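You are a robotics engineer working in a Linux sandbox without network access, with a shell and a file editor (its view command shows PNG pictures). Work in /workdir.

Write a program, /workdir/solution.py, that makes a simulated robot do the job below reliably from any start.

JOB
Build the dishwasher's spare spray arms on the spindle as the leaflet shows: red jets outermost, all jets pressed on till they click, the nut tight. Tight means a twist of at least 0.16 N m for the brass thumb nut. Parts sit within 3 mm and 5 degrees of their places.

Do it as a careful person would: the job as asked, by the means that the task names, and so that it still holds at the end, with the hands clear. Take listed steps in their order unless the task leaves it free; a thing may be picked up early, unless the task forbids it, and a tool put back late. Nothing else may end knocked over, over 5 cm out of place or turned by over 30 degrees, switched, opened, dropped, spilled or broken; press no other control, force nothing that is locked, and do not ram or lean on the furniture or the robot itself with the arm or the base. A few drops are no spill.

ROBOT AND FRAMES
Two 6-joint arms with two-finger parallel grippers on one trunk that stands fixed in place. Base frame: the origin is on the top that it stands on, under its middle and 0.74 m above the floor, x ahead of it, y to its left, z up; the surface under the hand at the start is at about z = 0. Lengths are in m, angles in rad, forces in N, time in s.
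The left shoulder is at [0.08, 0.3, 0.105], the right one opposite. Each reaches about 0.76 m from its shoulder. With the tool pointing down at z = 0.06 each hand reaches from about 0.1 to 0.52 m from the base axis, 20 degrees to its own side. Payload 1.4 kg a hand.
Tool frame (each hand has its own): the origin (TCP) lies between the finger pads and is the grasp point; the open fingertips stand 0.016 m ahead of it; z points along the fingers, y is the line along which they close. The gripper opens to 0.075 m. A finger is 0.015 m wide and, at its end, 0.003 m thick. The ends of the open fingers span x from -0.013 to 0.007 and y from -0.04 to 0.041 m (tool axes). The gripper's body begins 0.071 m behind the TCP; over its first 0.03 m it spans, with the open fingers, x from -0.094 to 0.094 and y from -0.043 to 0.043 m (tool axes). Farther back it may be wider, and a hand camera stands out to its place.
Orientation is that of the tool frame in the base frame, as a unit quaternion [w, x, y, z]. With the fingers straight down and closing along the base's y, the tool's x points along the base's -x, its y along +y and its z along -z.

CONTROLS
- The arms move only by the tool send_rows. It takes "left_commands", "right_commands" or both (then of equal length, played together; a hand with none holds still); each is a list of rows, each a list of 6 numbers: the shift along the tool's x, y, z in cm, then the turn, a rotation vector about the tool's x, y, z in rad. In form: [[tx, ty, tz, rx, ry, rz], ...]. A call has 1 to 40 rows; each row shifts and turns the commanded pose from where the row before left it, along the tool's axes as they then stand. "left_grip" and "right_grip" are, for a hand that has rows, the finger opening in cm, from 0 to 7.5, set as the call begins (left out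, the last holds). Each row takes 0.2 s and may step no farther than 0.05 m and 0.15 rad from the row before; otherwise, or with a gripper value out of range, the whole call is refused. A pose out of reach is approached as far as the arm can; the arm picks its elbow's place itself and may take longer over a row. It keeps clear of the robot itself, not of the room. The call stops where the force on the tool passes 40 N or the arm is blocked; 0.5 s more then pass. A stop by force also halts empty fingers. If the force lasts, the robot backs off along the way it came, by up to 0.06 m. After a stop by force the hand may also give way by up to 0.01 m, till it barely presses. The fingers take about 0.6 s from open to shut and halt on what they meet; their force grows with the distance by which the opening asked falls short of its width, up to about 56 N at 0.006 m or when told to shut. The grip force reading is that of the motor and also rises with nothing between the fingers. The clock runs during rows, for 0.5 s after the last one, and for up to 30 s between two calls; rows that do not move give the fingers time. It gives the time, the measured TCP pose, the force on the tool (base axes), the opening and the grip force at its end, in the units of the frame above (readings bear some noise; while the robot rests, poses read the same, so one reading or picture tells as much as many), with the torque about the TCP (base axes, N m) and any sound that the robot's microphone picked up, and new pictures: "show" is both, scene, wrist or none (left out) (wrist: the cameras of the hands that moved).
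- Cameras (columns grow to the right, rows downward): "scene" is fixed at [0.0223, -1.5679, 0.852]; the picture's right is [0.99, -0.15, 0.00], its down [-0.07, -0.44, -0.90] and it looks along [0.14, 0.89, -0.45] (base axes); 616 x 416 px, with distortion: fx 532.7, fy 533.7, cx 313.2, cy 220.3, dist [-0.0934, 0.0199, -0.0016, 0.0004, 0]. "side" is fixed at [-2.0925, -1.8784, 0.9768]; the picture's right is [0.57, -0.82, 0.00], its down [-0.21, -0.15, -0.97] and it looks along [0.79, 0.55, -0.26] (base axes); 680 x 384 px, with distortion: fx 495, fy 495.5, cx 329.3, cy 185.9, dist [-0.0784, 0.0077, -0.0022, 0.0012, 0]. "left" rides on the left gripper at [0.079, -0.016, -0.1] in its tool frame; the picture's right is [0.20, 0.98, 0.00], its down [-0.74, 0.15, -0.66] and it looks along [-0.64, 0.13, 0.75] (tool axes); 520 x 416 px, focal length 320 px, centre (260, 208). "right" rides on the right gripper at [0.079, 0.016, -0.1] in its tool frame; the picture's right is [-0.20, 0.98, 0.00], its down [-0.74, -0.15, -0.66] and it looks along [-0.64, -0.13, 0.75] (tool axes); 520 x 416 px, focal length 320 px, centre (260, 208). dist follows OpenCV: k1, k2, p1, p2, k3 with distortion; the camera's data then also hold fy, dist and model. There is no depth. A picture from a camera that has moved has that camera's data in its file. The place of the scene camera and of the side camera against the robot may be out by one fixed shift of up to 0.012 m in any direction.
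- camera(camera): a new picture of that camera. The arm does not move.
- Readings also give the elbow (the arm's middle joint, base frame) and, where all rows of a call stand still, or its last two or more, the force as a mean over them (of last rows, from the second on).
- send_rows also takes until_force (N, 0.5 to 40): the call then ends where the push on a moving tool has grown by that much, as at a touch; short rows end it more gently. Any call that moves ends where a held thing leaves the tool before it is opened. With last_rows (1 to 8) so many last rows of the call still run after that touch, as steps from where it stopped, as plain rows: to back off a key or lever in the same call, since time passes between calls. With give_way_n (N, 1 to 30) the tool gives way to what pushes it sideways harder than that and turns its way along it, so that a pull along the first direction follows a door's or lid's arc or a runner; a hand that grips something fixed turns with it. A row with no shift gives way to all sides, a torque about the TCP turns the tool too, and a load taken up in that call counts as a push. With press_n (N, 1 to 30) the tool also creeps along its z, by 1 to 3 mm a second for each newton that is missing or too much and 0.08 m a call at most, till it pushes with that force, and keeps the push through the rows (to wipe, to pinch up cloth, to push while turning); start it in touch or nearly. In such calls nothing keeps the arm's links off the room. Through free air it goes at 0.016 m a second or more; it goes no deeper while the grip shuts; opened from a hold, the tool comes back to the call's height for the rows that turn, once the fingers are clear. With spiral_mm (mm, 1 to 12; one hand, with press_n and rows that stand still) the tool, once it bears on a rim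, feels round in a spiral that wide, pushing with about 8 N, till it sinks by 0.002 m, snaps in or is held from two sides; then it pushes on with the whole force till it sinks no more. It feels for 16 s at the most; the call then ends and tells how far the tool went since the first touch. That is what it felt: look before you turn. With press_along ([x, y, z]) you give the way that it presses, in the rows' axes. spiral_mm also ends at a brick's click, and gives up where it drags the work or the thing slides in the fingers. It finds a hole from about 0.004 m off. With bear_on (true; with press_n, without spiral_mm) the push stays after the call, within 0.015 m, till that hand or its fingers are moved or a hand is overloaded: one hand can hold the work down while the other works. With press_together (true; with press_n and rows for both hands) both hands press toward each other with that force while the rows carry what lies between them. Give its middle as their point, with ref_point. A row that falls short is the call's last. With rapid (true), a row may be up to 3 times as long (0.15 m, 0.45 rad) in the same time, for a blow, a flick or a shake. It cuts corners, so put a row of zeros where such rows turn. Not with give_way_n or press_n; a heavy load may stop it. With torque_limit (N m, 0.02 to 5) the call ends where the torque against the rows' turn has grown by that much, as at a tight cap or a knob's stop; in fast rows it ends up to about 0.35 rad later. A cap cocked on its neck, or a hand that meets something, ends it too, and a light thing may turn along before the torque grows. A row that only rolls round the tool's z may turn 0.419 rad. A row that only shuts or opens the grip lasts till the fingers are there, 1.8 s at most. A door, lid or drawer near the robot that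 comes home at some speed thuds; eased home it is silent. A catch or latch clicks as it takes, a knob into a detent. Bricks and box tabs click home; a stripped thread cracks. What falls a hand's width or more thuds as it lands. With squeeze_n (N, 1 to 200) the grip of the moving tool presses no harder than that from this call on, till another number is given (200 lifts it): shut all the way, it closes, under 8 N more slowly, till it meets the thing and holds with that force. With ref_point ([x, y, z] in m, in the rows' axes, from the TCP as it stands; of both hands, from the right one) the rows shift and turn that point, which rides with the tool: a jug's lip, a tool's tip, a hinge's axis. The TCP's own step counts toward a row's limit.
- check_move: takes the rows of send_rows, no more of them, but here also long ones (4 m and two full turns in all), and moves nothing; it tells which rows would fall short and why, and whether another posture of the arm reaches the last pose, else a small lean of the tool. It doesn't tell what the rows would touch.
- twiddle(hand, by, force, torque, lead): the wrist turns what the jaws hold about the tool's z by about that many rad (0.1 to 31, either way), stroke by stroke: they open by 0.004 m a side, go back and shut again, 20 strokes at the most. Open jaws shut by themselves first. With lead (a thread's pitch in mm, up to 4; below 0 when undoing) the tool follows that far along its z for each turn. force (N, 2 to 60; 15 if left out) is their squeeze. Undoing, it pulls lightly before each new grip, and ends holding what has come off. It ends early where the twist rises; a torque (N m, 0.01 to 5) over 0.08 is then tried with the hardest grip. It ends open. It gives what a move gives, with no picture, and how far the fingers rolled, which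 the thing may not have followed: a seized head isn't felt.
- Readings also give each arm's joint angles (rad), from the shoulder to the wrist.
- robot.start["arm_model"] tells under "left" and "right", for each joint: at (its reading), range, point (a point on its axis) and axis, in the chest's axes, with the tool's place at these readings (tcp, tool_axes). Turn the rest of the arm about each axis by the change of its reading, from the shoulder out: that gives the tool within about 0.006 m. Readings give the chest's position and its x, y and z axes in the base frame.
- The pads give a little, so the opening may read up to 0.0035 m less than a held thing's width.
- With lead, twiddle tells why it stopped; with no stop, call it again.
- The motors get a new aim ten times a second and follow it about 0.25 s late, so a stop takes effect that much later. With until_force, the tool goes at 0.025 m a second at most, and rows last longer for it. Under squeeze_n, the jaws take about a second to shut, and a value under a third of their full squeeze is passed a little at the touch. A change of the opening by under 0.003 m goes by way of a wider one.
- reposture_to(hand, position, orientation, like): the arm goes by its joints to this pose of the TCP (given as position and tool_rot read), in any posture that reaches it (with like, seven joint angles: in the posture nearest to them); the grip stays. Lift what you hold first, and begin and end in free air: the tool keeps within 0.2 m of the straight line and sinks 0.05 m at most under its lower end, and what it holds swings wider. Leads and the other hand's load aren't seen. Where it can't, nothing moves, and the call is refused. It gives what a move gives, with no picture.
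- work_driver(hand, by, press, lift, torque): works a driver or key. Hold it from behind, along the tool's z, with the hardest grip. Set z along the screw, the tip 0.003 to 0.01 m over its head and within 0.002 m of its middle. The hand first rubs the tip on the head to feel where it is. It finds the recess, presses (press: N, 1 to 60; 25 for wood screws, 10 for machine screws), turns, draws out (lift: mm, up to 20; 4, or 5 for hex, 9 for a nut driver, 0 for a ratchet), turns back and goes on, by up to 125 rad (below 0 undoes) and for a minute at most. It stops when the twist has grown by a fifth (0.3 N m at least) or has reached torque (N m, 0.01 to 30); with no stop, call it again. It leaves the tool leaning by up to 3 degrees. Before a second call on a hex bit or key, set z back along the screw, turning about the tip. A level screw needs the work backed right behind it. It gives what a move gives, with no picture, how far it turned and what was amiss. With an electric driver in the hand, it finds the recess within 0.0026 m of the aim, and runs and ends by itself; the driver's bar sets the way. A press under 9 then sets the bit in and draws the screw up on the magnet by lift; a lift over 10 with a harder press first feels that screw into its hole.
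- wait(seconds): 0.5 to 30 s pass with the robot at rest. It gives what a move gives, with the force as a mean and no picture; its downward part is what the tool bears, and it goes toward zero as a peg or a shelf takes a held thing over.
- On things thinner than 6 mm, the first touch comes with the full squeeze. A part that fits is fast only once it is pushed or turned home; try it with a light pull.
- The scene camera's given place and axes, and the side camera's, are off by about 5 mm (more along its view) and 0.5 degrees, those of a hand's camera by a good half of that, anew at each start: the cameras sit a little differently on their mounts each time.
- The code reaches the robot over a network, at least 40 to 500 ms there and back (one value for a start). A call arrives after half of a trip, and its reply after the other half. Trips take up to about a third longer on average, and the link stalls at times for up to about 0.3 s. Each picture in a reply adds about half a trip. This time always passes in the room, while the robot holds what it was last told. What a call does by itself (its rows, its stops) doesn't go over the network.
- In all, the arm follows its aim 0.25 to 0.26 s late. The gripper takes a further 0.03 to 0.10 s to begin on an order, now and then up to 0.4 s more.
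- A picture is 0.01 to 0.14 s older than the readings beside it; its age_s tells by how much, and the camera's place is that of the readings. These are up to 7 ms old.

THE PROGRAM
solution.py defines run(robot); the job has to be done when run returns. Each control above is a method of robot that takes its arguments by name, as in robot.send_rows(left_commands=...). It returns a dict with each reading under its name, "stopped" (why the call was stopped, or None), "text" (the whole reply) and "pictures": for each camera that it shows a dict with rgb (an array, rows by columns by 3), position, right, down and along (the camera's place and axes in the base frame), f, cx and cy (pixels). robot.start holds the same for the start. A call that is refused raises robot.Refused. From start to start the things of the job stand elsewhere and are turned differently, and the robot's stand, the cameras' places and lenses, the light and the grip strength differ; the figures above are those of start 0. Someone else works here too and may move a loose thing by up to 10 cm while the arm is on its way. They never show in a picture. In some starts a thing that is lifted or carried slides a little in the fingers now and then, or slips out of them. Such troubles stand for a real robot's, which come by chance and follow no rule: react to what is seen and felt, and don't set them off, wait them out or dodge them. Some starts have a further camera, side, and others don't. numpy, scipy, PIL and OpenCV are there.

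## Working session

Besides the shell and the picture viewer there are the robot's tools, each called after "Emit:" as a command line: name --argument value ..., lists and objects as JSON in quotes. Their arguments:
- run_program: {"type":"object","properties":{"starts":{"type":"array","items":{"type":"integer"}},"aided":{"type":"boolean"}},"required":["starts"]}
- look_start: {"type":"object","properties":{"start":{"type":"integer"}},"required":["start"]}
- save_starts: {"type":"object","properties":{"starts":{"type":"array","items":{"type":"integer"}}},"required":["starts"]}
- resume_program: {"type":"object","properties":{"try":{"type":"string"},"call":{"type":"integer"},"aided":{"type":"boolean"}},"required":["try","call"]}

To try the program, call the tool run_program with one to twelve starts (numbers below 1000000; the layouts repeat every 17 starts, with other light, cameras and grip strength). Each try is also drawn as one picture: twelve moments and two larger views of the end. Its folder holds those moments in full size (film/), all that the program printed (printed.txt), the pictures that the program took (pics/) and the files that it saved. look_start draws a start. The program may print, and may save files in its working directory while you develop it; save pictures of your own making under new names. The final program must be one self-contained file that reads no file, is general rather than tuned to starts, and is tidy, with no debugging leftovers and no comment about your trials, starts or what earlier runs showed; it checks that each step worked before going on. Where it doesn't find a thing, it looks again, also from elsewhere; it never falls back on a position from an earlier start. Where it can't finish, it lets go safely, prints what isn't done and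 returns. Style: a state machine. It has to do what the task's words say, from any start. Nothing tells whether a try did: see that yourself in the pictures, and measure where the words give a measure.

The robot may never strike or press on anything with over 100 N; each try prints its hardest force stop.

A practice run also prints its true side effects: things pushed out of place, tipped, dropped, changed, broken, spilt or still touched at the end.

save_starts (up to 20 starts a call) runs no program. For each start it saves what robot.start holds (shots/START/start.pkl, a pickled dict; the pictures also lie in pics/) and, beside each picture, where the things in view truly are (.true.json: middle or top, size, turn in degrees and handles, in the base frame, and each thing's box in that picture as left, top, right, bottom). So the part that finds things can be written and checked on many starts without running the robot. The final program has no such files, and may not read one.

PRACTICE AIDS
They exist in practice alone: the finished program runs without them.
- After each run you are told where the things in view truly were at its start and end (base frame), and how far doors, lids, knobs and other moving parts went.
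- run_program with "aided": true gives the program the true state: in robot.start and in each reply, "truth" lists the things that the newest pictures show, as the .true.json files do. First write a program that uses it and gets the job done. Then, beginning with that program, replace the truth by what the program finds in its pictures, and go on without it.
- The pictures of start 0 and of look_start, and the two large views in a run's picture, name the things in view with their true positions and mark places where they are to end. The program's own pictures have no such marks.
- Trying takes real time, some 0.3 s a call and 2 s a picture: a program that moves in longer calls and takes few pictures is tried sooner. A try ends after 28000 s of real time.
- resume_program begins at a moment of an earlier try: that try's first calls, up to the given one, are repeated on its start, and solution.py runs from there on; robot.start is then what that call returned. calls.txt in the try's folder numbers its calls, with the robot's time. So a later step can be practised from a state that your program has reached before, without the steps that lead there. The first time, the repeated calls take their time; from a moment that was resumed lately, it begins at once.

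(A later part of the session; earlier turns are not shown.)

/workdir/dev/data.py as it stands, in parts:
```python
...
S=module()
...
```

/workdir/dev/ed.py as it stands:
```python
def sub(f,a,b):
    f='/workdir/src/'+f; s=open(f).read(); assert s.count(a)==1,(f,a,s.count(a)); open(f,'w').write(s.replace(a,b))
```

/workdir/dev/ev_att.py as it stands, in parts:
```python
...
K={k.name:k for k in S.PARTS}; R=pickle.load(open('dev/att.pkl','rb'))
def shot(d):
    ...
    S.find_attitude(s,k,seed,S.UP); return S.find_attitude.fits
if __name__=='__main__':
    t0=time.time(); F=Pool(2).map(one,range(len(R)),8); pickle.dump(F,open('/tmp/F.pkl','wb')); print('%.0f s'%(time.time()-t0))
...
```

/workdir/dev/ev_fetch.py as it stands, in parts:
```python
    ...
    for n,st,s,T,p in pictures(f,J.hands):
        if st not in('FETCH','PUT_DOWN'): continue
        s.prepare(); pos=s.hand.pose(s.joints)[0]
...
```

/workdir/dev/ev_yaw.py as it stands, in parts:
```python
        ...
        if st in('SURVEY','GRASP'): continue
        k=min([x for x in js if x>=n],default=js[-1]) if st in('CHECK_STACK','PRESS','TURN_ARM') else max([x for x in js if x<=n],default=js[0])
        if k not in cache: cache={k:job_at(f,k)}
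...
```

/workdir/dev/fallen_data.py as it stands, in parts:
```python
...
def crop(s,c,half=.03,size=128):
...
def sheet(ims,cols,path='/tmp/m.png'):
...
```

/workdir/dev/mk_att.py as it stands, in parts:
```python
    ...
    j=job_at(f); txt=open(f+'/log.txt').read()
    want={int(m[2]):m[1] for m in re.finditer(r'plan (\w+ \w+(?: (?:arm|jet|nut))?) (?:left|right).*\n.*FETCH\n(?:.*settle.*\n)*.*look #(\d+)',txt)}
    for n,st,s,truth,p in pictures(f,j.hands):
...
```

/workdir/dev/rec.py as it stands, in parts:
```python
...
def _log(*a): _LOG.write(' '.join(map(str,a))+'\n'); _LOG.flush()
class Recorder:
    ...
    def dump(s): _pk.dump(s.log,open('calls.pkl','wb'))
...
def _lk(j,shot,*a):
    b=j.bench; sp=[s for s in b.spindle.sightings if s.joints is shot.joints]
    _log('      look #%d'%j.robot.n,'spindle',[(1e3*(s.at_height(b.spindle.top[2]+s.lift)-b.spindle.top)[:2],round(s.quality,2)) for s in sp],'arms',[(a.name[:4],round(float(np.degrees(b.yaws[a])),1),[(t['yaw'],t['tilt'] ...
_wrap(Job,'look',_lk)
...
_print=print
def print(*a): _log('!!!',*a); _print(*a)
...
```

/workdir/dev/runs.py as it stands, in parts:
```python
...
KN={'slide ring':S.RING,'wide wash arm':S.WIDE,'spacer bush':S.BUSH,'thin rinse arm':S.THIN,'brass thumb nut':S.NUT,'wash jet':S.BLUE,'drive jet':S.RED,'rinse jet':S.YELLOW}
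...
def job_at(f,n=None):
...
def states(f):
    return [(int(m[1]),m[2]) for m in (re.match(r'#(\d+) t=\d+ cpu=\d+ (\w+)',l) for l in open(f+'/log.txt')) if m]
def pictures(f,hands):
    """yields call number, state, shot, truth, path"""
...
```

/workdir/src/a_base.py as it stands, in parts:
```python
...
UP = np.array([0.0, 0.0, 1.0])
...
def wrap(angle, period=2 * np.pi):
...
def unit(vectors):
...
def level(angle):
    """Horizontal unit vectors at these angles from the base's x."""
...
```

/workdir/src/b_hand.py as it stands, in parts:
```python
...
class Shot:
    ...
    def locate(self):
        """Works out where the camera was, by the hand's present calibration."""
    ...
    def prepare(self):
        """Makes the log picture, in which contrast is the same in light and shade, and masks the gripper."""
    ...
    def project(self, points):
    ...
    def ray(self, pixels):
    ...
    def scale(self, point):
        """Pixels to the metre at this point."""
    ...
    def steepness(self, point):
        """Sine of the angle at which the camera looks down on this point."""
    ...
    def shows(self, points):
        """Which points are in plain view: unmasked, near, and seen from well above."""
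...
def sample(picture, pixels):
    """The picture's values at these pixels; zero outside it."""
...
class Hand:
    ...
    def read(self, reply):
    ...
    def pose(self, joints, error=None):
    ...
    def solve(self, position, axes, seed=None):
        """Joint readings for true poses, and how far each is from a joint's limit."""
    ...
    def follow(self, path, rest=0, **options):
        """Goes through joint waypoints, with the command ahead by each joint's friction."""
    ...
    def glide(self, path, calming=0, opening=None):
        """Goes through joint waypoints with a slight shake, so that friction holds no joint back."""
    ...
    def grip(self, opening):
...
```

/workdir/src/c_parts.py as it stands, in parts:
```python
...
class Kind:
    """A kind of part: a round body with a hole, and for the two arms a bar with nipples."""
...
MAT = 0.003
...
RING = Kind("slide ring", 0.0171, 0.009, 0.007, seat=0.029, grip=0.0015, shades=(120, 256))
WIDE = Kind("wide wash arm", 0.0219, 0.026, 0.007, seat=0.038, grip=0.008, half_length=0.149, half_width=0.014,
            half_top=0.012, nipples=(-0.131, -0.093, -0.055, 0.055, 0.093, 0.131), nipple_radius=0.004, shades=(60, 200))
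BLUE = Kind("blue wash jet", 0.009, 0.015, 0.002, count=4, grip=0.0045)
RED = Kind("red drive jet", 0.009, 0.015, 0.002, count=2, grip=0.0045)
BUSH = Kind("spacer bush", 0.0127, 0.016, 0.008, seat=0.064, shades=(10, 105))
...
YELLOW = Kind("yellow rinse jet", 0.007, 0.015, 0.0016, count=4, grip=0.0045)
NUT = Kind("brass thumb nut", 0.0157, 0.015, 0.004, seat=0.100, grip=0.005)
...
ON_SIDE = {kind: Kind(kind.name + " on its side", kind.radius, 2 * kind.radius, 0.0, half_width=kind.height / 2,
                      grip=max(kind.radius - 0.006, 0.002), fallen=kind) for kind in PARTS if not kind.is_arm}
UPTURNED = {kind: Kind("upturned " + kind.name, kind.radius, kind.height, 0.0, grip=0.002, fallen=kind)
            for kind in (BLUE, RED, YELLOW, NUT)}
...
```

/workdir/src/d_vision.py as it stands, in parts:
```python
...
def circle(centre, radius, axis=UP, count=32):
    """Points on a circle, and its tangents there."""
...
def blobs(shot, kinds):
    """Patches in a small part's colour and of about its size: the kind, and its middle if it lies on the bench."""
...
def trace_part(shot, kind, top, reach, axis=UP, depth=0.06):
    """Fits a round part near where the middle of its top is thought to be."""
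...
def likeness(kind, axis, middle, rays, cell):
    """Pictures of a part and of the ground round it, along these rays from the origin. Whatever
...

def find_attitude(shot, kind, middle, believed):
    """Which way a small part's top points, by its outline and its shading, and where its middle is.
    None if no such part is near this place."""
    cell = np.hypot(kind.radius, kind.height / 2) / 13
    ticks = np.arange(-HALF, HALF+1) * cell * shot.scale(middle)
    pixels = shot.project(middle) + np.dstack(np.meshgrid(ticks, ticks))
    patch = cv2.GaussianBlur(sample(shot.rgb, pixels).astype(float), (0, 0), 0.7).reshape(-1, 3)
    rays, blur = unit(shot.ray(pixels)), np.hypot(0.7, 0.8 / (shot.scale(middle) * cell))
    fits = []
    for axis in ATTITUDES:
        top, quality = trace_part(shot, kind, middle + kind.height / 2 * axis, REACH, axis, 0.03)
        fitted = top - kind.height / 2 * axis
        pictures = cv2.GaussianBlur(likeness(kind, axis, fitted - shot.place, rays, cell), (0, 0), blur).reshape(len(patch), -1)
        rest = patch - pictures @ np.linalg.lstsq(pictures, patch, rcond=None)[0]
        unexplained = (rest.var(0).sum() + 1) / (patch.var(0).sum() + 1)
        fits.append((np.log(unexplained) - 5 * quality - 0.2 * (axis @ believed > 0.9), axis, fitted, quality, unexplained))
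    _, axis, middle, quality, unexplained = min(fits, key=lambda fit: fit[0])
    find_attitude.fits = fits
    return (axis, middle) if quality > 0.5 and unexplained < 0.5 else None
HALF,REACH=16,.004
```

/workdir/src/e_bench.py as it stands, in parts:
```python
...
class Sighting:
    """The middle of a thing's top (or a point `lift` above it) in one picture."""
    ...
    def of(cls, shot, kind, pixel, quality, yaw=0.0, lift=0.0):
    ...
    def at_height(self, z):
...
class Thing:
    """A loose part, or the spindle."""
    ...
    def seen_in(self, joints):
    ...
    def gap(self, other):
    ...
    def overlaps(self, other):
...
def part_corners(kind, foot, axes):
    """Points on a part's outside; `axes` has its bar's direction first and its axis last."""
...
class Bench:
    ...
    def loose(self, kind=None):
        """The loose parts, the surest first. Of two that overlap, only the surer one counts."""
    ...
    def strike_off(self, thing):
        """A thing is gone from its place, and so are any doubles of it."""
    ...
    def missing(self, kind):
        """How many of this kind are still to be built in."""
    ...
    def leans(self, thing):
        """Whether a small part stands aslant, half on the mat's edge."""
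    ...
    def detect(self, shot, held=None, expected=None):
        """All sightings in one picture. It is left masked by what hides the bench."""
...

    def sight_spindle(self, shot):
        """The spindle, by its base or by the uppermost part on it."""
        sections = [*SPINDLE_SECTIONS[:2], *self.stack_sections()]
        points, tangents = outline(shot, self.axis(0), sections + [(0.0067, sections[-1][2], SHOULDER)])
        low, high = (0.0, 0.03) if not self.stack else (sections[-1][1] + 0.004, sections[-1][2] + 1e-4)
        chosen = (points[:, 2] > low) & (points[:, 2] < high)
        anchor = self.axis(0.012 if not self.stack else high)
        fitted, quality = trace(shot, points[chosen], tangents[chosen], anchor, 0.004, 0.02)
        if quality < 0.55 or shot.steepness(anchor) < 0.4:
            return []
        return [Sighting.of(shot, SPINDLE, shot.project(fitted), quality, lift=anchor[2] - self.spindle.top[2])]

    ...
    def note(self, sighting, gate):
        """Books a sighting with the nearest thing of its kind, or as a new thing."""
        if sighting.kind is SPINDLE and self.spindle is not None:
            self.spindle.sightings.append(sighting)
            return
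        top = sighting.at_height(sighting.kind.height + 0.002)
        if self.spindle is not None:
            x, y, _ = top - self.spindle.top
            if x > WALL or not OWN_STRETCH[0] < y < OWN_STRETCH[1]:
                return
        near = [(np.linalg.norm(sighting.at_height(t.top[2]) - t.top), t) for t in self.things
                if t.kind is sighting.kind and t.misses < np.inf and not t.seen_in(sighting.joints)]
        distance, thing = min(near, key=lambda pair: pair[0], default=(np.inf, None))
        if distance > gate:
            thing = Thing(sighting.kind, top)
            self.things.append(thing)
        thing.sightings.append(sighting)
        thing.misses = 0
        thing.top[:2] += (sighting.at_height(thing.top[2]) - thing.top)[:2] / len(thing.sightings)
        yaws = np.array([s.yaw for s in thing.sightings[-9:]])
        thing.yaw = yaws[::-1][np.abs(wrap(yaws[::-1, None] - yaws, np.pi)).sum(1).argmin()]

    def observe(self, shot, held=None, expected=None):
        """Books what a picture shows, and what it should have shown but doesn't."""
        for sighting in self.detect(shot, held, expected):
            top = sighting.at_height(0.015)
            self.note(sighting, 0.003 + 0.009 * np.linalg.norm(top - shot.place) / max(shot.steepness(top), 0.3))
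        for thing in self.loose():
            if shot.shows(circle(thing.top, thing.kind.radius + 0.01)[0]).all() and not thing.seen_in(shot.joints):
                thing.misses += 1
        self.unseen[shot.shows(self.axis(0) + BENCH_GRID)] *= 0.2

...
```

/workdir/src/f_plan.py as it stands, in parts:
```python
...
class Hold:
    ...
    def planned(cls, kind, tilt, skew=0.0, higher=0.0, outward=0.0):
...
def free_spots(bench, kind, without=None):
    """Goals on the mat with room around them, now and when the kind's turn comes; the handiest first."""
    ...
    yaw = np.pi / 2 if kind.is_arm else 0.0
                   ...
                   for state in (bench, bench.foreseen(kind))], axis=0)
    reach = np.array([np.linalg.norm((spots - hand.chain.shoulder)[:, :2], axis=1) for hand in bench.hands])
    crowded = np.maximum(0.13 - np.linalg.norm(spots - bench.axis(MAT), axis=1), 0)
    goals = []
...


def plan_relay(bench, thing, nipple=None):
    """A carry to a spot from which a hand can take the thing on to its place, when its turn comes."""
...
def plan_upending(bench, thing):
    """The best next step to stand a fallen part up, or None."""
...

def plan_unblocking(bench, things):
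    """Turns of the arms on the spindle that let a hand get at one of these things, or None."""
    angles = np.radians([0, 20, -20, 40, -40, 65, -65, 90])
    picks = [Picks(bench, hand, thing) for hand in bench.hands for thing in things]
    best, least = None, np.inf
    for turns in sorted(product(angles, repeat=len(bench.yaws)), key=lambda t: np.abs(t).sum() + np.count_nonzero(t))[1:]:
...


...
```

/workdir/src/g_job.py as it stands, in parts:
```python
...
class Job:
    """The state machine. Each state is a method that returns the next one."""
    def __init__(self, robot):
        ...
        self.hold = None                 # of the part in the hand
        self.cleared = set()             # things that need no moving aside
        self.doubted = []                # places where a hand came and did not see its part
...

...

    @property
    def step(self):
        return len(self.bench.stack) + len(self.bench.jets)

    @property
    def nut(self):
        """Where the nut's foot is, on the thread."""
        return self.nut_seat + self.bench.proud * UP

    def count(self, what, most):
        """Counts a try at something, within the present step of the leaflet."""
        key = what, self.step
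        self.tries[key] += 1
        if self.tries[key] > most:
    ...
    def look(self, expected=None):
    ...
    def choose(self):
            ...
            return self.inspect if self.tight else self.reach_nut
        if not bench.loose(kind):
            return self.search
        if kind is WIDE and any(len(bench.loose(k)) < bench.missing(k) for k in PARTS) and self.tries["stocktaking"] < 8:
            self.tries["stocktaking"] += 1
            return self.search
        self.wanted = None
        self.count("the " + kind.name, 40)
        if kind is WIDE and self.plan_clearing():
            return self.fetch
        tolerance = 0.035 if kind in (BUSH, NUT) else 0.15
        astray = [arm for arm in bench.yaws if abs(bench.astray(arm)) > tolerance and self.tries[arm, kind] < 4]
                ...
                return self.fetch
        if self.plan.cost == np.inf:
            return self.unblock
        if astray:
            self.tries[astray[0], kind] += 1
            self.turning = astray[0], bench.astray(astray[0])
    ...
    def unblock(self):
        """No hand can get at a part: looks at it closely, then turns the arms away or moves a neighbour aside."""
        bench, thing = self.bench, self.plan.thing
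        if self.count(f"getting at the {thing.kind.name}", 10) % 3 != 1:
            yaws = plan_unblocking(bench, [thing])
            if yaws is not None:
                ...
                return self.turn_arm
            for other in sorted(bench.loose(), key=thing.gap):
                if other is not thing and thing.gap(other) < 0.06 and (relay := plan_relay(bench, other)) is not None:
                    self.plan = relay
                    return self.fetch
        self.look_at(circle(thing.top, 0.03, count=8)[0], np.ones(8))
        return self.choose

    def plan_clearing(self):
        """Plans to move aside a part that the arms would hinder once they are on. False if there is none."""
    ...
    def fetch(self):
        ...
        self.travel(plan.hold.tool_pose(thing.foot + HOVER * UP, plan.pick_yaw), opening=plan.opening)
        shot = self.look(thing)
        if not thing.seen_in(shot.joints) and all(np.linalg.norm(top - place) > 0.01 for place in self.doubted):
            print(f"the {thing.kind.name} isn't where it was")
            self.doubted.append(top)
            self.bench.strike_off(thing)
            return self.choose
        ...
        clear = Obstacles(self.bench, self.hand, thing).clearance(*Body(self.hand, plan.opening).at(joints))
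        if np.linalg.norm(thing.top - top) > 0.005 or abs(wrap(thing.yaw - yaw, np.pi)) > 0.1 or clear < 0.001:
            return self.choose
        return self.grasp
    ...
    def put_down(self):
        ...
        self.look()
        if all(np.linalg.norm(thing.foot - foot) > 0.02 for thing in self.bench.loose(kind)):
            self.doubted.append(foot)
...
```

```bash
cd /workdir && python3 - <<'EOF'
import sys; sys.path.insert(0,'dev')
from ed import sub
sub('d_vision.py','''def find_attitude(shot, kind, middle, believed):
    """Which way a small part's top points, by its outline and its shading, and where its middle is.
    None if no such part is near this place."""''','''def find_attitude(shot, kind, middle, believed):
    """Which way a small part's top points, by its outline and its shading, and where its middle is.
    The longer the vector `believed`, the more it takes to find another way. None if no such part is here."""''')
sub('d_vision.py','np.arange(-HALF, HALF+1)','np.arange(-16, 17)')
sub('d_vision.py','axis, REACH, axis','axis, 0.004, axis')
sub('d_vision.py','HALF,REACH=16,.004\n','')
sub('d_vision.py','''        fits.append((np.log(unexplained) - 5 * quality - 0.2 * (axis @ believed > 0.9), axis, fitted, quality, unexplained))
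    _, axis, middle, quality, unexplained = min(fits, key=lambda fit: fit[0])
    find_attitude.fits = fits
    return (axis, middle) if quality > 0.5 and unexplained < 0.5 else None
''','''        cost = np.log(unexplained) - 5 * quality - (axis @ believed) * (axis @ unit(believed) > 0.9)
        fits.append((cost, (axis, fitted) if quality > 0.55 and unexplained < 0.45 else None))
    return min(fits, key=lambda fit: fit[0])[1]
''')
sub('e_bench.py','''    @property
    def present(self):''','''    @property
    def middle(self):
        return self.top - self.kind.height / 2 * UP

    @property
    def attitude(self):
        """Where the part's own top points."""
        if not self.kind.fallen:
            return UP
        return level(self.yaw) if self.kind is ON_SIDE[self.kind.fallen] else -UP

    @property
    def present(self):''')
sub('e_bench.py','''    def sight_spindle(self, shot):''','''    def sight_fallen(self, shot, expected):
        """Sightings of small parts that have fallen over. A thing that doesn't lie as believed is struck off."""
        known = self.loose()
        suspects = [t for t in known if t.kind.fallen or t is expected and t.kind in ON_SIDE and not self.leans(t)]
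        for kind, middle in blobs(shot, [kind for kind in ON_SIDE if len(self.loose(kind)) < self.missing(kind)]):
            new = Thing(kind, middle + kind.height / 2 * UP)
            if not any(new.overlaps(thing) for thing in known) and not self.leans(new):
                suspects.append(new)
        found = []
        for thing in suspects:
            part, rim = thing.kind.fallen or thing.kind, circle(thing.middle, thing.kind.radius)[0]
            if thing is not expected and not shot.shows(rim).all():
                continue
            fit = find_attitude(shot, part, thing.middle, thing.attitude * (0.15 + 0.05 * min(len(thing.sightings), 5)))
            if fit is not None:
                (x, y, z), middle = fit
                kind = ON_SIDE[part] if z == 0 else UPTURNED.get(part, part) if z < 0 else part
                if kind is not thing.kind:
                    thing.misses = np.inf
                if kind.fallen:
                    top = shot.at_height(shot.project(middle), MAT + kind.height / 2) + kind.height / 2 * UP
                    found.append(Sighting.of(shot, kind, shot.project(top), 0.8, np.arctan2(y, x) * (z == 0)))
        return found

    def sight_spindle(self, shot):''')
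sub('e_bench.py','''thing.sightings[-9:]])''','''thing.sightings[-9 if thing.kind.is_arm else -1:]])''')
sub('e_bench.py','''        for sighting in self.detect(shot, held, expected):
            top = sighting.at_height(0.015)
            self.note(sighting, 0.003 + 0.009 * np.linalg.norm(top - shot.place) / max(shot.steepness(top), 0.3))
''','''        upright = self.detect(shot, held, expected)
        fallen = [] if self.mat is None else self.sight_fallen(shot, expected)
        for sighting in fallen + upright:
            top = sighting.at_height(0.015)
            if not any(f.kind.fallen is sighting.kind and np.linalg.norm(f.at_height(0.015) - top) < 0.025 for f in fallen):
                self.note(sighting, 0.003 + 0.009 * np.linalg.norm(top - shot.place) / max(shot.steepness(top), 0.3))
''')
sub('g_job.py','''        if not bench.loose(kind):
            return self.search
        if kind is WIDE and''','''        fallen = [thing for thing in bench.loose() if thing.kind.fallen is kind]
        if not bench.loose(kind) and not fallen:
            return self.search
        if kind is WIDE and''')
sub('g_job.py','''        if kind is WIDE and self.plan_clearing():
            return self.fetch
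''','''        if not bench.loose(kind):
            self.blocked, self.plan = fallen[0], plan_upending(bench, fallen[0])
            return self.unblock if self.plan is None else self.fetch
        if kind is WIDE and self.plan_clearing():
            return self.fetch
''')
sub('g_job.py','''        if self.plan.cost == np.inf:
            return self.unblock
''','''        if self.plan.cost == np.inf:
            self.blocked = self.plan.thing
            return self.unblock
''')
sub('g_job.py','''        bench, thing = self.bench, self.plan.thing
        if self.count(f"getting''','''        bench, thing = self.bench, self.blocked
        if self.count(f"getting''')
sub('g_job.py','plan_unblocking(bench, [thing])','plan_unblocking(bench, thing)')
sub('g_job.py','''            for other in sorted(bench.loose(), key=thing.gap):
                if other is not thing and thing.gap(other) < 0.06 and (relay := plan_relay(bench, other)) is not None:
                    self.plan = relay
                    return self.fetch
''','''            for other in sorted(bench.loose(), key=thing.gap):
                if other is not thing and thing.gap(other) < 0.06:
                    self.plan = plan_upending(bench, other) if other.kind.fallen else plan_relay(bench, other)
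                    if self.plan is not None:
                        return self.fetch
''')
sub('f_plan.py','''def plan_unblocking(bench, things):
    """Turns of the arms on the spindle that let a hand get at one of these things, or None."""''','''def plan_unblocking(bench, thing):
    """Turns of the arms on the spindle that let a hand get at a thing, or None."""''')
sub('f_plan.py','for hand in bench.hands for thing in things]\n    best','for hand in bench.hands]\n    best')
sub('g_job.py','''        self.cleared = set() ''','''        self.blocked = None              # a thing that no hand can get at
        self.cleared = set() ''')
sub('g_job.py','''        shot = self.look(thing)
        if not thing.seen_in''','''        shot = self.look(thing)
        if thing.misses == np.inf:
            print(f"the {thing.kind.name} doesn't lie as it seemed to")
            return self.choose
        if not thing.seen_in''')
sub('g_job.py','''        if np.linalg.norm(thing.top - top) > 0.005 or abs(wrap(thing.yaw - yaw, np.pi)) > 0.1 or clear < 0.001:
''','''        turned = abs(wrap(thing.yaw - yaw, np.pi)) > 0.1 if thing.kind.is_arm else abs(wrap(thing.yaw - yaw)) > 0.3
        if np.linalg.norm(thing.top - top) > 0.005 or turned or clear < 0.001:
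''')
sub('g_job.py','''        if all(np.linalg.norm(thing.foot - foot) > 0.02 for thing in self.bench.loose(kind)):''','''        if all(np.linalg.norm(thing.foot - foot) > 0.02 for thing in self.bench.loose()):''')
EOF
cat > dev/exp_drop.py <<'EOF'

class Exp(Job):
    """drops some parts from a height, once each"""
    def carry(s):
        k=s.hold.kind
        if s.drops[k]>0 and s.tries['drop',s.step,k]==0:
            s.drops[k]-=1; s.tries['drop',s.step,k]=1; h=s.hand; rng=np.random.default_rng(s.robot.n)
            p,R=h.planned(h.aim); z=rng.uniform(.04,.1)
            q,room=h.solve(p+np.linspace(.01,z,8)[:,None]*UP,np.broadcast_to(R,(8,3,3)),h.aim); q=q[room>0.02]
            h.glide(q); h.follow(np.array([h.aim+[0,0,0,0,0,0],h.aim+[0,0,0,.1,.1,.0],h.aim+[0,0,0,.15,.2,.0]]),opening=.06); h.grip(0)
            _print('dropped',k.name,'from %.0f'%(1e3*z)); _log('DROPPED',k.name)
            return s.recover
        return Job.carry(s)
def run(robot):
    robot=Recorder(robot)
    try:
        j=Exp(robot); j.drops=Counter({RING:1,BLUE:2,RED:1,BUSH:1,YELLOW:2,NUT:1}); j.run(); _print('clock',robot.clock,'cpu %.0f'%_tm.process_time(),'calls',robot.n)
    except Exception: _log(_tb.format_exc()); raise
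    finally: robot.dump(); _pk.dump(_LINKS,open('links.pkl','wb')); _pk.dump(_GL,open('glides.pkl','wb'))
EOF
cat > dev/replay.py <<'EOF'
"""replays the non-carry looks of dev runs through observe(); reports fallen sightings and hover misses"""
import sys; sys.path.insert(0,'dev')
from runs import *
import time
from multiprocessing import Pool
def one(f):
    out=[]; j0=job_at(f); txt=open(f+'/log.txt').read(); looks={int(x) for x in re.findall(r'look #(\d+)',txt)}; t0=time.time(); N=0
    for n,st,s,truth,p in pictures(f,j0.hands):
        if n not in looks: continue
        j=job_at(f,n-1); b=j.bench; s.hand=[h for h in j.hands if h.side==s.hand.side][0]; s.locate(); exp=None; held=None
        P,R=s.hand.pose(s.joints); near=min(b.loose(),key=lambda t:np.linalg.norm((t.top-P)[:2]),default=None)
        if st=='FETCH' and near is not None and np.linalg.norm((near.top-P)[:2])<.02: exp=near
        if st in('CARRY','PRESS','CHECK_STACK','PUT_DOWN'):
            m=re.findall(r'plan (\w+ \w+(?: (?:arm|jet|nut))?) .* at \[(.*?)\]',txt[:txt.index('look #%d '%n)])[-1]; at=np.array(m[1].split(),float)/1e3
            t=min(b.loose(),key=lambda t:np.linalg.norm(t.top-at),default=None)
            if t is not None and np.linalg.norm(t.top-at)<.01:
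                b.strike_off(t)
                if st=='CARRY': held=P+S.part_corners(t.kind,np.array([0,0,.022]),np.diag([-1,1,-1]))@R.T
        b.observe(s,held,exp); N+=1
        F=[t for t in b.things if t.kind.fallen and t.seen_in(s.joints)]
        for t in F: out.append('%s %d %s FALLEN %s %s'%(f,n,st,t.kind.name,t.top*1e3))
        if exp is not None and not exp.seen_in(s.joints): out.append('%s %d expected %s not seen'%(f,n,exp.kind.name))
    return out+['%s %d looks %.0f s'%(f,N,time.time()-t0)]
if __name__=='__main__':
    for o in Pool(2).imap(one,sys.argv[1:]): print('\n'.join(o))
EOF
python3 dev/replay.py runs/033_*
```

```text
runs/033_start32 65 looks 20 s
runs/033_start33 401 expected thin rinse arm not seen
runs/033_start33 57 looks 19 s
runs/033_start40 55 looks 15 s
runs/033_start51 185 expected blue wash jet not seen
runs/033_start51 509 FETCH FALLEN red drive jet on its side [189.61  47.37  20.  ]
runs/033_start51 509 expected red drive jet not seen
runs/033_start51 78 looks 23 s
runs/033_start52 76 looks 22 s
runs/033_start53 66 looks 23 s
runs/033_start54 25 looks 11 s
runs/033_start55 426 expected thin rinse arm not seen
runs/033_start55 64 looks 28 s
runs/033_start56 62 looks 25 s
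runs/033_start58 178 expected yellow rinse jet not seen
runs/033_start58 71 looks 27 s
runs/033_start59 134 expected red drive jet not seen
runs/033_start59 543 PUT_DOWN FALLEN yellow rinse jet on its side [242.3   -6.06  16.  ]
runs/033_start59 88 looks 28 s
runs/033_start63 53 looks 19 s
```

```bash
cd /workdir && python3 - <<'EOF'
import sys; sys.path.insert(0,'dev')
from fallen_data import *
ims=[]
for f,ns in (('runs/033_start51',(509,394,185)),('runs/033_start59',(543,353,529,548,134)),('runs/033_start58',(178,)),('runs/033_start55',(296,))):
    j=job_at(f)
    for n,st,s,truth,p in pictures(f,j.hands):
        if n in ns:
            P,R=s.hand.pose(s.joints); T=sorted([t for t in truth if t['name'] in KN],key=lambda t:np.linalg.norm(t['centre'][:2]-P[:2]))
            im=crop(s,T[0]['centre'],.022,280); cv2.putText(im,'%s/%d t%d st%.2f'%(f[-2:],n,T[0]['tilt'],s.steepness(np.array(T[0]['centre']))),(2,12),0,.45,(0,255,255),1); ims.append(im)
sheet(ims,5)
EOF
```

```text
(no output)
```

View /tmp/m.png

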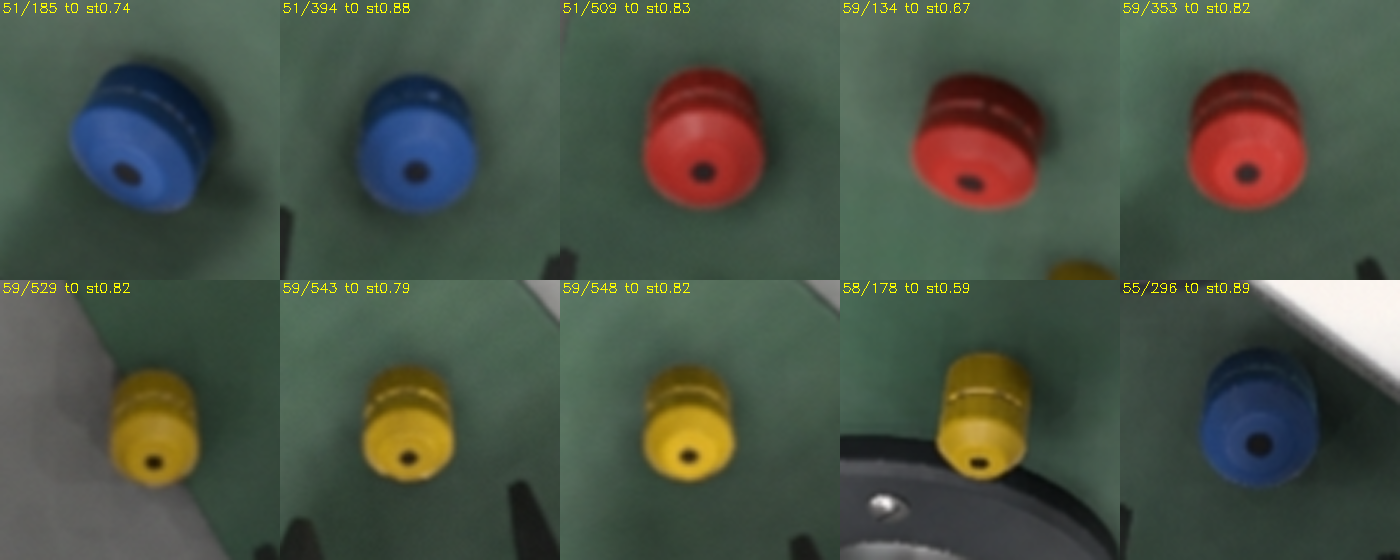

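```bash
cd /workdir && cat > /tmp/t6.py <<'EOF'
import sys; sys.path.insert(0,'dev')
from ev_att import *
from scipy.optimize import minimize
def measure(s,kind,middle,axis):
    cell=np.hypot(kind.radius,kind.height/2)/13
    ticks=np.arange(-16,17)*cell*s.scale(middle); pixels=s.project(middle)+np.dstack(np.meshgrid(ticks,ticks))
    patch=cv2.GaussianBlur(S.sample(s.rgb,pixels).astype(float),(0,0),.7).reshape(-1,3)
    rays,blur=S.unit(s.ray(pixels)),np.hypot(.7,.8/(s.scale(middle)*cell))
    top,q=S.trace_part(s,kind,middle+kind.height/2*axis,.004,axis,.03); f=top-kind.height/2*axis
    P=cv2.GaussianBlur(S.likeness(kind,axis,f-s.place,rays,cell),(0,0),blur).reshape(len(patch),-1)
    rest=patch-P@np.linalg.lstsq(P,patch,rcond=None)[0]
    return np.log(rest.var(0).sum()/patch.var(0).sum()),q,np.linalg.norm(f-s.place)/np.linalg.norm(middle-s.place)
D=[(shot(d),K[k],c,ax) for r,n,what,k,c,ax,d in R if 'jet' in k and (r[0]!='u' or n%3==0) and what=='HOVER']
def ev(sec):
    S.Kind.sections=property(lambda s:sec(s.radius)); M=np.array([measure(*d) for d in D]); up=np.array([d[3][2]>.9 for d in D])
    return 'up %s fallen %s'%(M[up].mean(0).round(3).tolist(),M[~up].mean(0).round(3).tolist())
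print(len(D))
print('old',ev(lambda R:((R,.0005,.007),(.92*R,.007,.011),(.55*R,.0146,.015))))
for a,b,h,t in [(1,1,.011,.55),(1,.97,.011,.55),(.97,.97,.011,.55),(1,.97,.0115,.55),(1,.97,.0105,.55),(1,.97,.012,.55),(1,.97,.011,.45),(1,.97,.011,.62),(.97,.94,.0115,.55)]:
    print(a,b,h,t,ev(lambda R:((a*R,.0003,.007),(b*R,.007,h),(t*R,.0149,.015))))
    print('     2',ev(lambda R:((a*R,.0003,h),(t*R,.0149,.015))))
EOF
python3 /tmp/t6.py
```

```text
81
old up [-1.859, 0.739, 1.009] fallen [-2.017, 0.733, 0.999]
1 1 0.011 0.55 up [-2.009, 0.757, 1.028] fallen [-2.085, 0.754, 1.027]
     2 up [-2.048, 0.748, 1.024] fallen [-2.091, 0.765, 1.024]
1 0.97 0.011 0.55 up [-1.96, 0.757, 1.022] fallen [-2.079, 0.748, 1.017]
     2 up [-2.048, 0.748, 1.024] fallen [-2.091, 0.765, 1.024]
0.97 0.97 0.011 0.55 up [-1.972, 0.764, 1.014] fallen [-2.098, 0.751, 1.005]
     2 up [-1.995, 0.753, 1.009] fallen [-2.006, 0.759, 1.004]
1 0.97 0.0115 0.55 up [-2.018, 0.765, 1.022] fallen [-2.072, 0.755, 1.015]
     2 up [-2.091, 0.766, 1.023] fallen [-2.078, 0.775, 1.024]
1 0.97 0.0105 0.55 up [-1.906, 0.744, 1.019] fallen [-2.039, 0.74, 1.017]
     2 up [-1.981, 0.733, 1.022] fallen [-2.056, 0.753, 1.024]
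1 0.97 0.012 0.55 up [-2.021, 0.759, 1.017] fallen [-2.085, 0.762, 1.021]
     2 up [-2.089, 0.768, 1.023] fallen [-2.115, 0.782, 1.028]
1 0.97 0.011 0.45 up [-1.964, 0.708, 1.005] fallen [-2.069, 0.73, 1.007]
     2 up [-1.975, 0.681, 1.009] fallen [-2.073, 0.736, 1.011]
1 0.97 0.011 0.62 up [-1.888, 0.773, 1.029] fallen [-2.061, 0.743, 1.025]
     2 up [-1.975, 0.767, 1.032] fallen [-2.092, 0.76, 1.033]
0.97 0.94 0.0115 0.55 up [-1.959, 0.765, 1.006] fallen [-2.061, 0.758, 1.0]
     2 up [-2.048, 0.768, 1.006] fallen [-2.025, 0.776, 1.005]
```

```bash
cd /workdir && python3 - <<'EOF'
s=open('/tmp/t6.py').read(); s=s[:s.index("print('old'")]
s+='''
for a,h,t,top in [(.985,.012,.55,.015),(.985,.0125,.55,.015),(.985,.012,.6,.015),(.985,.012,.55,.0155),(.985,.0125,.55,.0155),(.97,.012,.55,.015)]:
    print(a,h,t,top,ev(lambda R:((a*R,.0003,h),(t*R,top-.0001,top))))
    print('     3',ev(lambda R:((a*R,.0003,.007),(a*R,.007,h),(t*R,top-.0001,top))))
'''
open('/tmp/t7.py','w').write(s)
EOF
python3 /tmp/t7.py; grep -n "find_attitude" -r dev/*.py | head; cat dev/ev_bias.py | head -30
```

```text
81
0.985 0.012 0.55 0.015 up [-2.073, 0.77, 1.014] fallen [-2.044, 0.784, 1.02]
     3 up [-2.054, 0.768, 1.015] fallen [-2.058, 0.77, 1.021]
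0.985 0.0125 0.55 0.015 up [-2.03, 0.755, 1.014] fallen [-2.078, 0.783, 1.025]
     3 up [-2.015, 0.755, 1.012] fallen [-2.068, 0.767, 1.027]
0.985 0.012 0.6 0.015 up [-2.04, 0.788, 1.02] fallen [-2.043, 0.789, 1.026]
     3 up [-2.012, 0.783, 1.022] fallen [-2.049, 0.774, 1.029]
0.985 0.012 0.55 0.0155 up [-2.055, 0.764, 1.027] fallen [-2.046, 0.777, 1.027]
     3 up [-2.053, 0.76, 1.019] fallen [-2.056, 0.765, 1.03]
0.985 0.0125 0.55 0.0155 up [-2.054, 0.763, 1.022] fallen [-2.074, 0.783, 1.031]
     3 up [-2.073, 0.763, 1.012] fallen [-2.048, 0.766, 1.032]
0.97 0.012 0.55 0.015 up [-2.057, 0.77, 1.005] fallen [-2.036, 0.781, 1.009]
     3 up [-2.024, 0.77, 1.008] fallen [-2.088, 0.767, 1.011]
dev/ev_att.py:12:    S.find_attitude(s,k,seed,S.UP); return S.find_attitude.fits
"""where the threaded part ends relative to its aim, in the heading frame"""
import sys; sys.path.insert(0,'dev')
from runs import *
np.set_printoptions(precision=1,suppress=True,linewidth=200)
R={}
for f in sys.argv[1:]:
    log=pickle.load(open(f+'/calls.pkl','rb')); GL={g[0]:g for g in pickle.load(open(f+'/glides.pkl','rb'))}
    L=open(f+'/log.txt').read().split('\n'); st=[(i,int(m[1]),m[2]) for i,l in enumerate(L) if (m:=re.match(r'#(\d+) t=\d+ cpu=\d+ (\w+)',l))]
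    for (i,n,s),(i2,n2,s2) in zip(st,st[1:]):
        if s not in('THREAD','START_NUT') or any('!!!' in l for l in L[i:i2]): continue
        plan=[l for l in L[:i] if l.startswith('   plan')][-1]; name=' '.join(plan.split()[1:3]); side='left' if ' left ' in plan else 'right'
        j=job_at(f,n); h=[h for h in j.hands if h.side==side][0]; tilt=float(plan.split('tilt ')[1][:4])
        if s=='THREAD': k=int([re.search(r'#(\d+)',l)[1] for l in L[i:i2] if 'settle' in l][-1])
        else: k=max(k for k in range(n,n2) if k in GL and GL[k][3]==3 and (k+1) not in GL)
        g=GL[k]; p,A=h.planned(g[7]); q,_=h.planned(g[5]); hd=S.heading_of(A); d=(p-q)*1e3
        rad=S.unit((p-h.chain.shoulder)*[1,1,0])
        R.setdefault(name,[]).append((d@S.level(hd),d@S.level(hd+np.pi/2),tilt,d@rad,d@np.cross(S.UP,rad),np.degrees(S.wrap(hd-np.arctan2(rad[1],rad[0]))),side=='left'))
for k,v in R.items():
    v=np.array(v); print(k,len(v),'head frame mean',v[:,:2].mean(0),'sd',v[:,:2].std(0),'radial frame',v[:,3:5].mean(0),v[:,3:5].std(0),'L/R across',v[v[:,6]==1,1].mean().round(1),v[v[:,6]==0,1].mean().round(1))
    if 'brass' in k: print(v[np.argsort(v[:,5])])
pickle.dump(R,open('/tmp/bias.pkl','wb'))
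```

```bash
cd /workdir && cat > /tmp/t8.py <<'EOF'
import sys; sys.path.insert(0,'dev')
from runs import *
M={'old':lambda R:((R,.0005,.007),(.92*R,.007,.011),(.55*R,.0146,.015)),'two':lambda R:((R,.0003,.012),(.58*R,.0149,.015)),'three':lambda R:((R,.0003,.007),(R,.007,.012),(.58*R,.0149,.015))}
out={k:[] for k in M}; old=S.Kind.sections
for f in sorted(glob.glob('runs/033_*')):
    j=job_at(f); txt=open(f+'/log.txt').read(); held={int(m[1]):m[2] for m in re.finditer(r'held #(\d+) shift (.*)',txt)}
    for n,st,s,truth,p in pictures(f,j.hands):
        if n not in held: continue
        P,R=s.hand.pose(s.joints); T=[t for t in truth if t['name'] in KN and KN[t['name']].is_jet and np.linalg.norm(t['centre']-P-R[:,2]*.015)<.009]
        if not T: continue
        k=KN[T[0]['name']]; top=np.array(T[0]['centre'])+.0075*S.UP; s.prepare()
        for name,fn in M.items():
            S.Kind.sections=property(lambda s:fn(s.radius)); fit,q=S.trace_part(s,k,top,.006,S.UP,.03)
            out[name].append((*((s.project(fit)-s.project(top))/s.scale(top)*1e3),q,st=='CARRY'))
        S.Kind.sections=old
for k,v in out.items():
    v=np.array(v); print(k,len(v),'mean',v[:,:3].mean(0),'sd',v[:,:3].std(0),'q pct',np.percentile(v[:,2],[0,2,10,50]),'vs old',(v-np.array(out['old']))[:,:2].mean(0),np.sort(np.abs(v-np.array(out['old']))[:,:2].max(1))[-8:])
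EOF
python3 /tmp/t8.py
```

```text
old 317 mean [0.01 0.57 0.8 ] sd [0.82 0.71 0.08] q pct [0.22 0.62 0.72 0.81] vs old [0. 0.] [0. 0. 0. 0. 0. 0. 0. 0.]
two 317 mean [-0.01  0.36  0.82] sd [0.87 1.04 0.09] q pct [0.21 0.61 0.71 0.83] vs old [-0.02 -0.21] [3.22 3.29 3.48 4.65 5.02 6.71 6.84 7.56]
three 317 mean [-0.    0.45  0.81] sd [0.83 0.83 0.09] q pct [0.19 0.63 0.72 0.82] vs old [-0.01 -0.12] [1.98 2.02 2.07 2.28 2.61 3.24 4.65 5.69]
```

```bash
cd /workdir && cat > /tmp/t9.py <<'EOF'
import sys; sys.path.insert(0,'dev')
from ev_att import *
M={'old':lambda R:((R,.0005,.007),(.92*R,.007,.011),(.55*R,.0146,.015)),'two':lambda R:((R,.0003,.012),(.58*R,.0149,.015)),'three':lambda R:((R,.0003,.007),(R,.007,.012),(.58*R,.0149,.015))}
def measure(s,kind,middle,axis,e,l):
    cell=np.hypot(kind.radius,kind.height/2)/13
    ticks=np.arange(-16,17)*cell*s.scale(middle); pixels=s.project(middle)+np.dstack(np.meshgrid(ticks,ticks))
    patch=cv2.GaussianBlur(S.sample(s.rgb,pixels).astype(float),(0,0),.7).reshape(-1,3)
    rays,blur=S.unit(s.ray(pixels)),np.hypot(.7,.8/(s.scale(middle)*cell))
    S.Kind.sections=property(lambda s:M[e](s.radius))
    top,q=S.trace_part(s,kind,middle+kind.height/2*axis,.004,axis,.03); f=top-kind.height/2*axis
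    S.Kind.sections=property(lambda s:M[l](s.radius))
    P=cv2.GaussianBlur(S.likeness(kind,axis,f-s.place,rays,cell),(0,0),blur).reshape(len(patch),-1)
    rest=patch-P@np.linalg.lstsq(P,patch,rcond=None)[0]
    return np.log(rest.var(0).sum()/patch.var(0).sum()),q
J=[x for x in R if 'jet' in x[3]]
def one(a):
    i,e,l=a; r,n,what,k,c,ax,d=J[i]; s=shot(d); return [measure(s,K[k],c,x,e,l) for x in S.ATTITUDES]
if __name__=='__main__':
  for e,l in (('old','old'),('old','two'),('three','three'),('two','two')):
    F=np.array(Pool(2).map(one,[(i,e,l) for i in range(len(J))],8)); AX=np.array([x[5] for x in J]); up=AX[:,2]>.9; H=np.array([x[2]=='HOVER' for x in J]); good=AX@S.ATTITUDES.T
    for lam in (3,5):
        Q=F[...,0]-lam*F[...,1]; m=Q[:,0]-Q[:,1:].min(1); w=np.where(good>.9,Q,9).min(1)-np.where(good<.8,Q,9).min(1)
        print(e,l,lam,'upright worst',np.sort(m[up])[-5:],'fallen hover least',np.sort(m[~up&H])[:3],'view',np.sort(m[~up&~H])[:4],'wrong dir',np.sort(w[~up])[-5:])
EOF
python3 /tmp/t9.py
```

```text
old old 3 upright worst [0.12 0.13 0.14 0.25 0.31] fallen hover least [0.18 0.22 0.24] view [0.4  0.55 0.57 0.64] wrong dir [-0.05 -0.02  0.14  0.14  0.31]
old old 5 upright worst [0.07 0.13 0.16 0.19 0.27] fallen hover least [0.28 0.32 0.37] view [0.52 0.75 0.92 0.93] wrong dir [-0.04 -0.04  0.03  0.21  0.28]
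old two 3 upright worst [-0.04 -0.03 -0.01  0.25  0.34] fallen hover least [0.21 0.21 0.24] view [0.8  0.8  0.84 0.94] wrong dir [-0.    0.    0.07  0.15  0.65]
old two 5 upright worst [-0.12 -0.02  0.02  0.19  0.3 ] fallen hover least [0.16 0.31 0.36] view [0.9  1.   1.06 1.18] wrong dir [-0.02  0.03  0.08  0.12  0.62]
three three 3 upright worst [-0.27 -0.25 -0.24 -0.23 -0.13] fallen hover least [0.16 0.26 0.34] view [0.48 0.69 0.76 0.84] wrong dir [0.05 0.06 0.3  0.48 0.58]
three three 5 upright worst [-0.3  -0.28 -0.16 -0.13 -0.06] fallen hover least [0.07 0.44 0.46] view [0.68 0.8  0.81 0.95] wrong dir [0.04 0.12 0.2  0.27 0.96]
two two 3 upright worst [-0.11 -0.02  0.11  0.19  0.22] fallen hover least [-0.17  0.35  0.4 ] view [0.72 0.81 0.84 0.9 ] wrong dir [-0.01  0.13  0.17  0.17  0.19]
two two 5 upright worst [-0.08  0.14  0.16  0.35  0.45] fallen hover least [-0.19  0.4   0.48] view [0.98 1.05 1.09 1.19] wrong dir [-0.07 -0.02  0.07  0.19  0.26]
```

```bash
cd /workdir && python3 - <<'EOF'
s=open('/tmp/t8.py').read()
s=s.replace("'two':lambda R:((R,.0003,.012),(.58*R,.0149,.015))","'two':lambda R:((R,.0005,.007),(.97*R,.007,.0117),(.56*R,.0146,.015))")
s+='''
O={k:np.array(v) for k,v in out.items()}
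for k,v in O.items(): e=np.linalg.norm(v[:,:2]-np.median(v[:,:2],0),axis=1); print(k,np.sort(e)[-10:],'carry',np.sort(e[v[:,3]>0])[-5:],np.sqrt(np.median(e**2)))
'''
open('/tmp/t8.py','w').write(s)
s=open('/tmp/t9.py').read()
s=s.replace("'two':lambda R:((R,.0003,.012),(.58*R,.0149,.015))","'two':lambda R:((R,.0005,.007),(.97*R,.007,.0117),(.56*R,.0146,.015))").replace("(('old','old'),('old','two'),('three','three'),('two','two'))","(('two','two'),)")
open('/tmp/t9.py','w').write(s)
EOF
python3 /tmp/t8.py; python3 /tmp/t9.py
```

```text
old 317 mean [0.01 0.57 0.8 ] sd [0.82 0.71 0.08] q pct [0.22 0.62 0.72 0.81] vs old [0. 0.] [0. 0. 0. 0. 0. 0. 0. 0.]
two 317 mean [0.01 0.54 0.8 ] sd [0.82 0.79 0.09] q pct [0.22 0.63 0.71 0.82] vs old [ 0.01 -0.03] [1.47 1.61 1.98 2.15 2.33 3.49 3.52 5.7 ]
three 317 mean [-0.    0.45  0.81] sd [0.83 0.83 0.09] q pct [0.19 0.63 0.72 0.82] vs old [-0.01 -0.12] [1.98 2.02 2.07 2.28 2.61 3.24 4.65 5.69]
old [2.21 2.34 2.37 2.43 2.49 2.54 2.57 2.6  2.92 2.92] carry [2.37 2.43 2.49 2.54 2.92] 0.871953916447269
two [2.25 2.39 2.43 2.5  2.5  2.57 2.57 2.86 3.08 6.32] carry [2.43 2.5  2.5  2.86 6.32] 0.8699136294380273
three [2.18 2.25 2.27 2.4  2.45 2.47 2.81 4.24 5.67 6.21] carry [2.25 2.27 2.45 2.81 6.21] 0.8758685890231799
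two two 3 upright worst [-0.26 -0.25 -0.16 -0.1   0.01] fallen hover least [0.24 0.29 0.36] view [0.66 0.66 0.68 0.71] wrong dir [0.02 0.09 0.1  0.12 0.58]
two two 5 upright worst [-0.27 -0.26 -0.25 -0.24  0.07] fallen hover least [0.18 0.38 0.58] view [0.83 0.83 0.89 0.98] wrong dir [-0.07 -0.    0.02  0.16  0.51]
```

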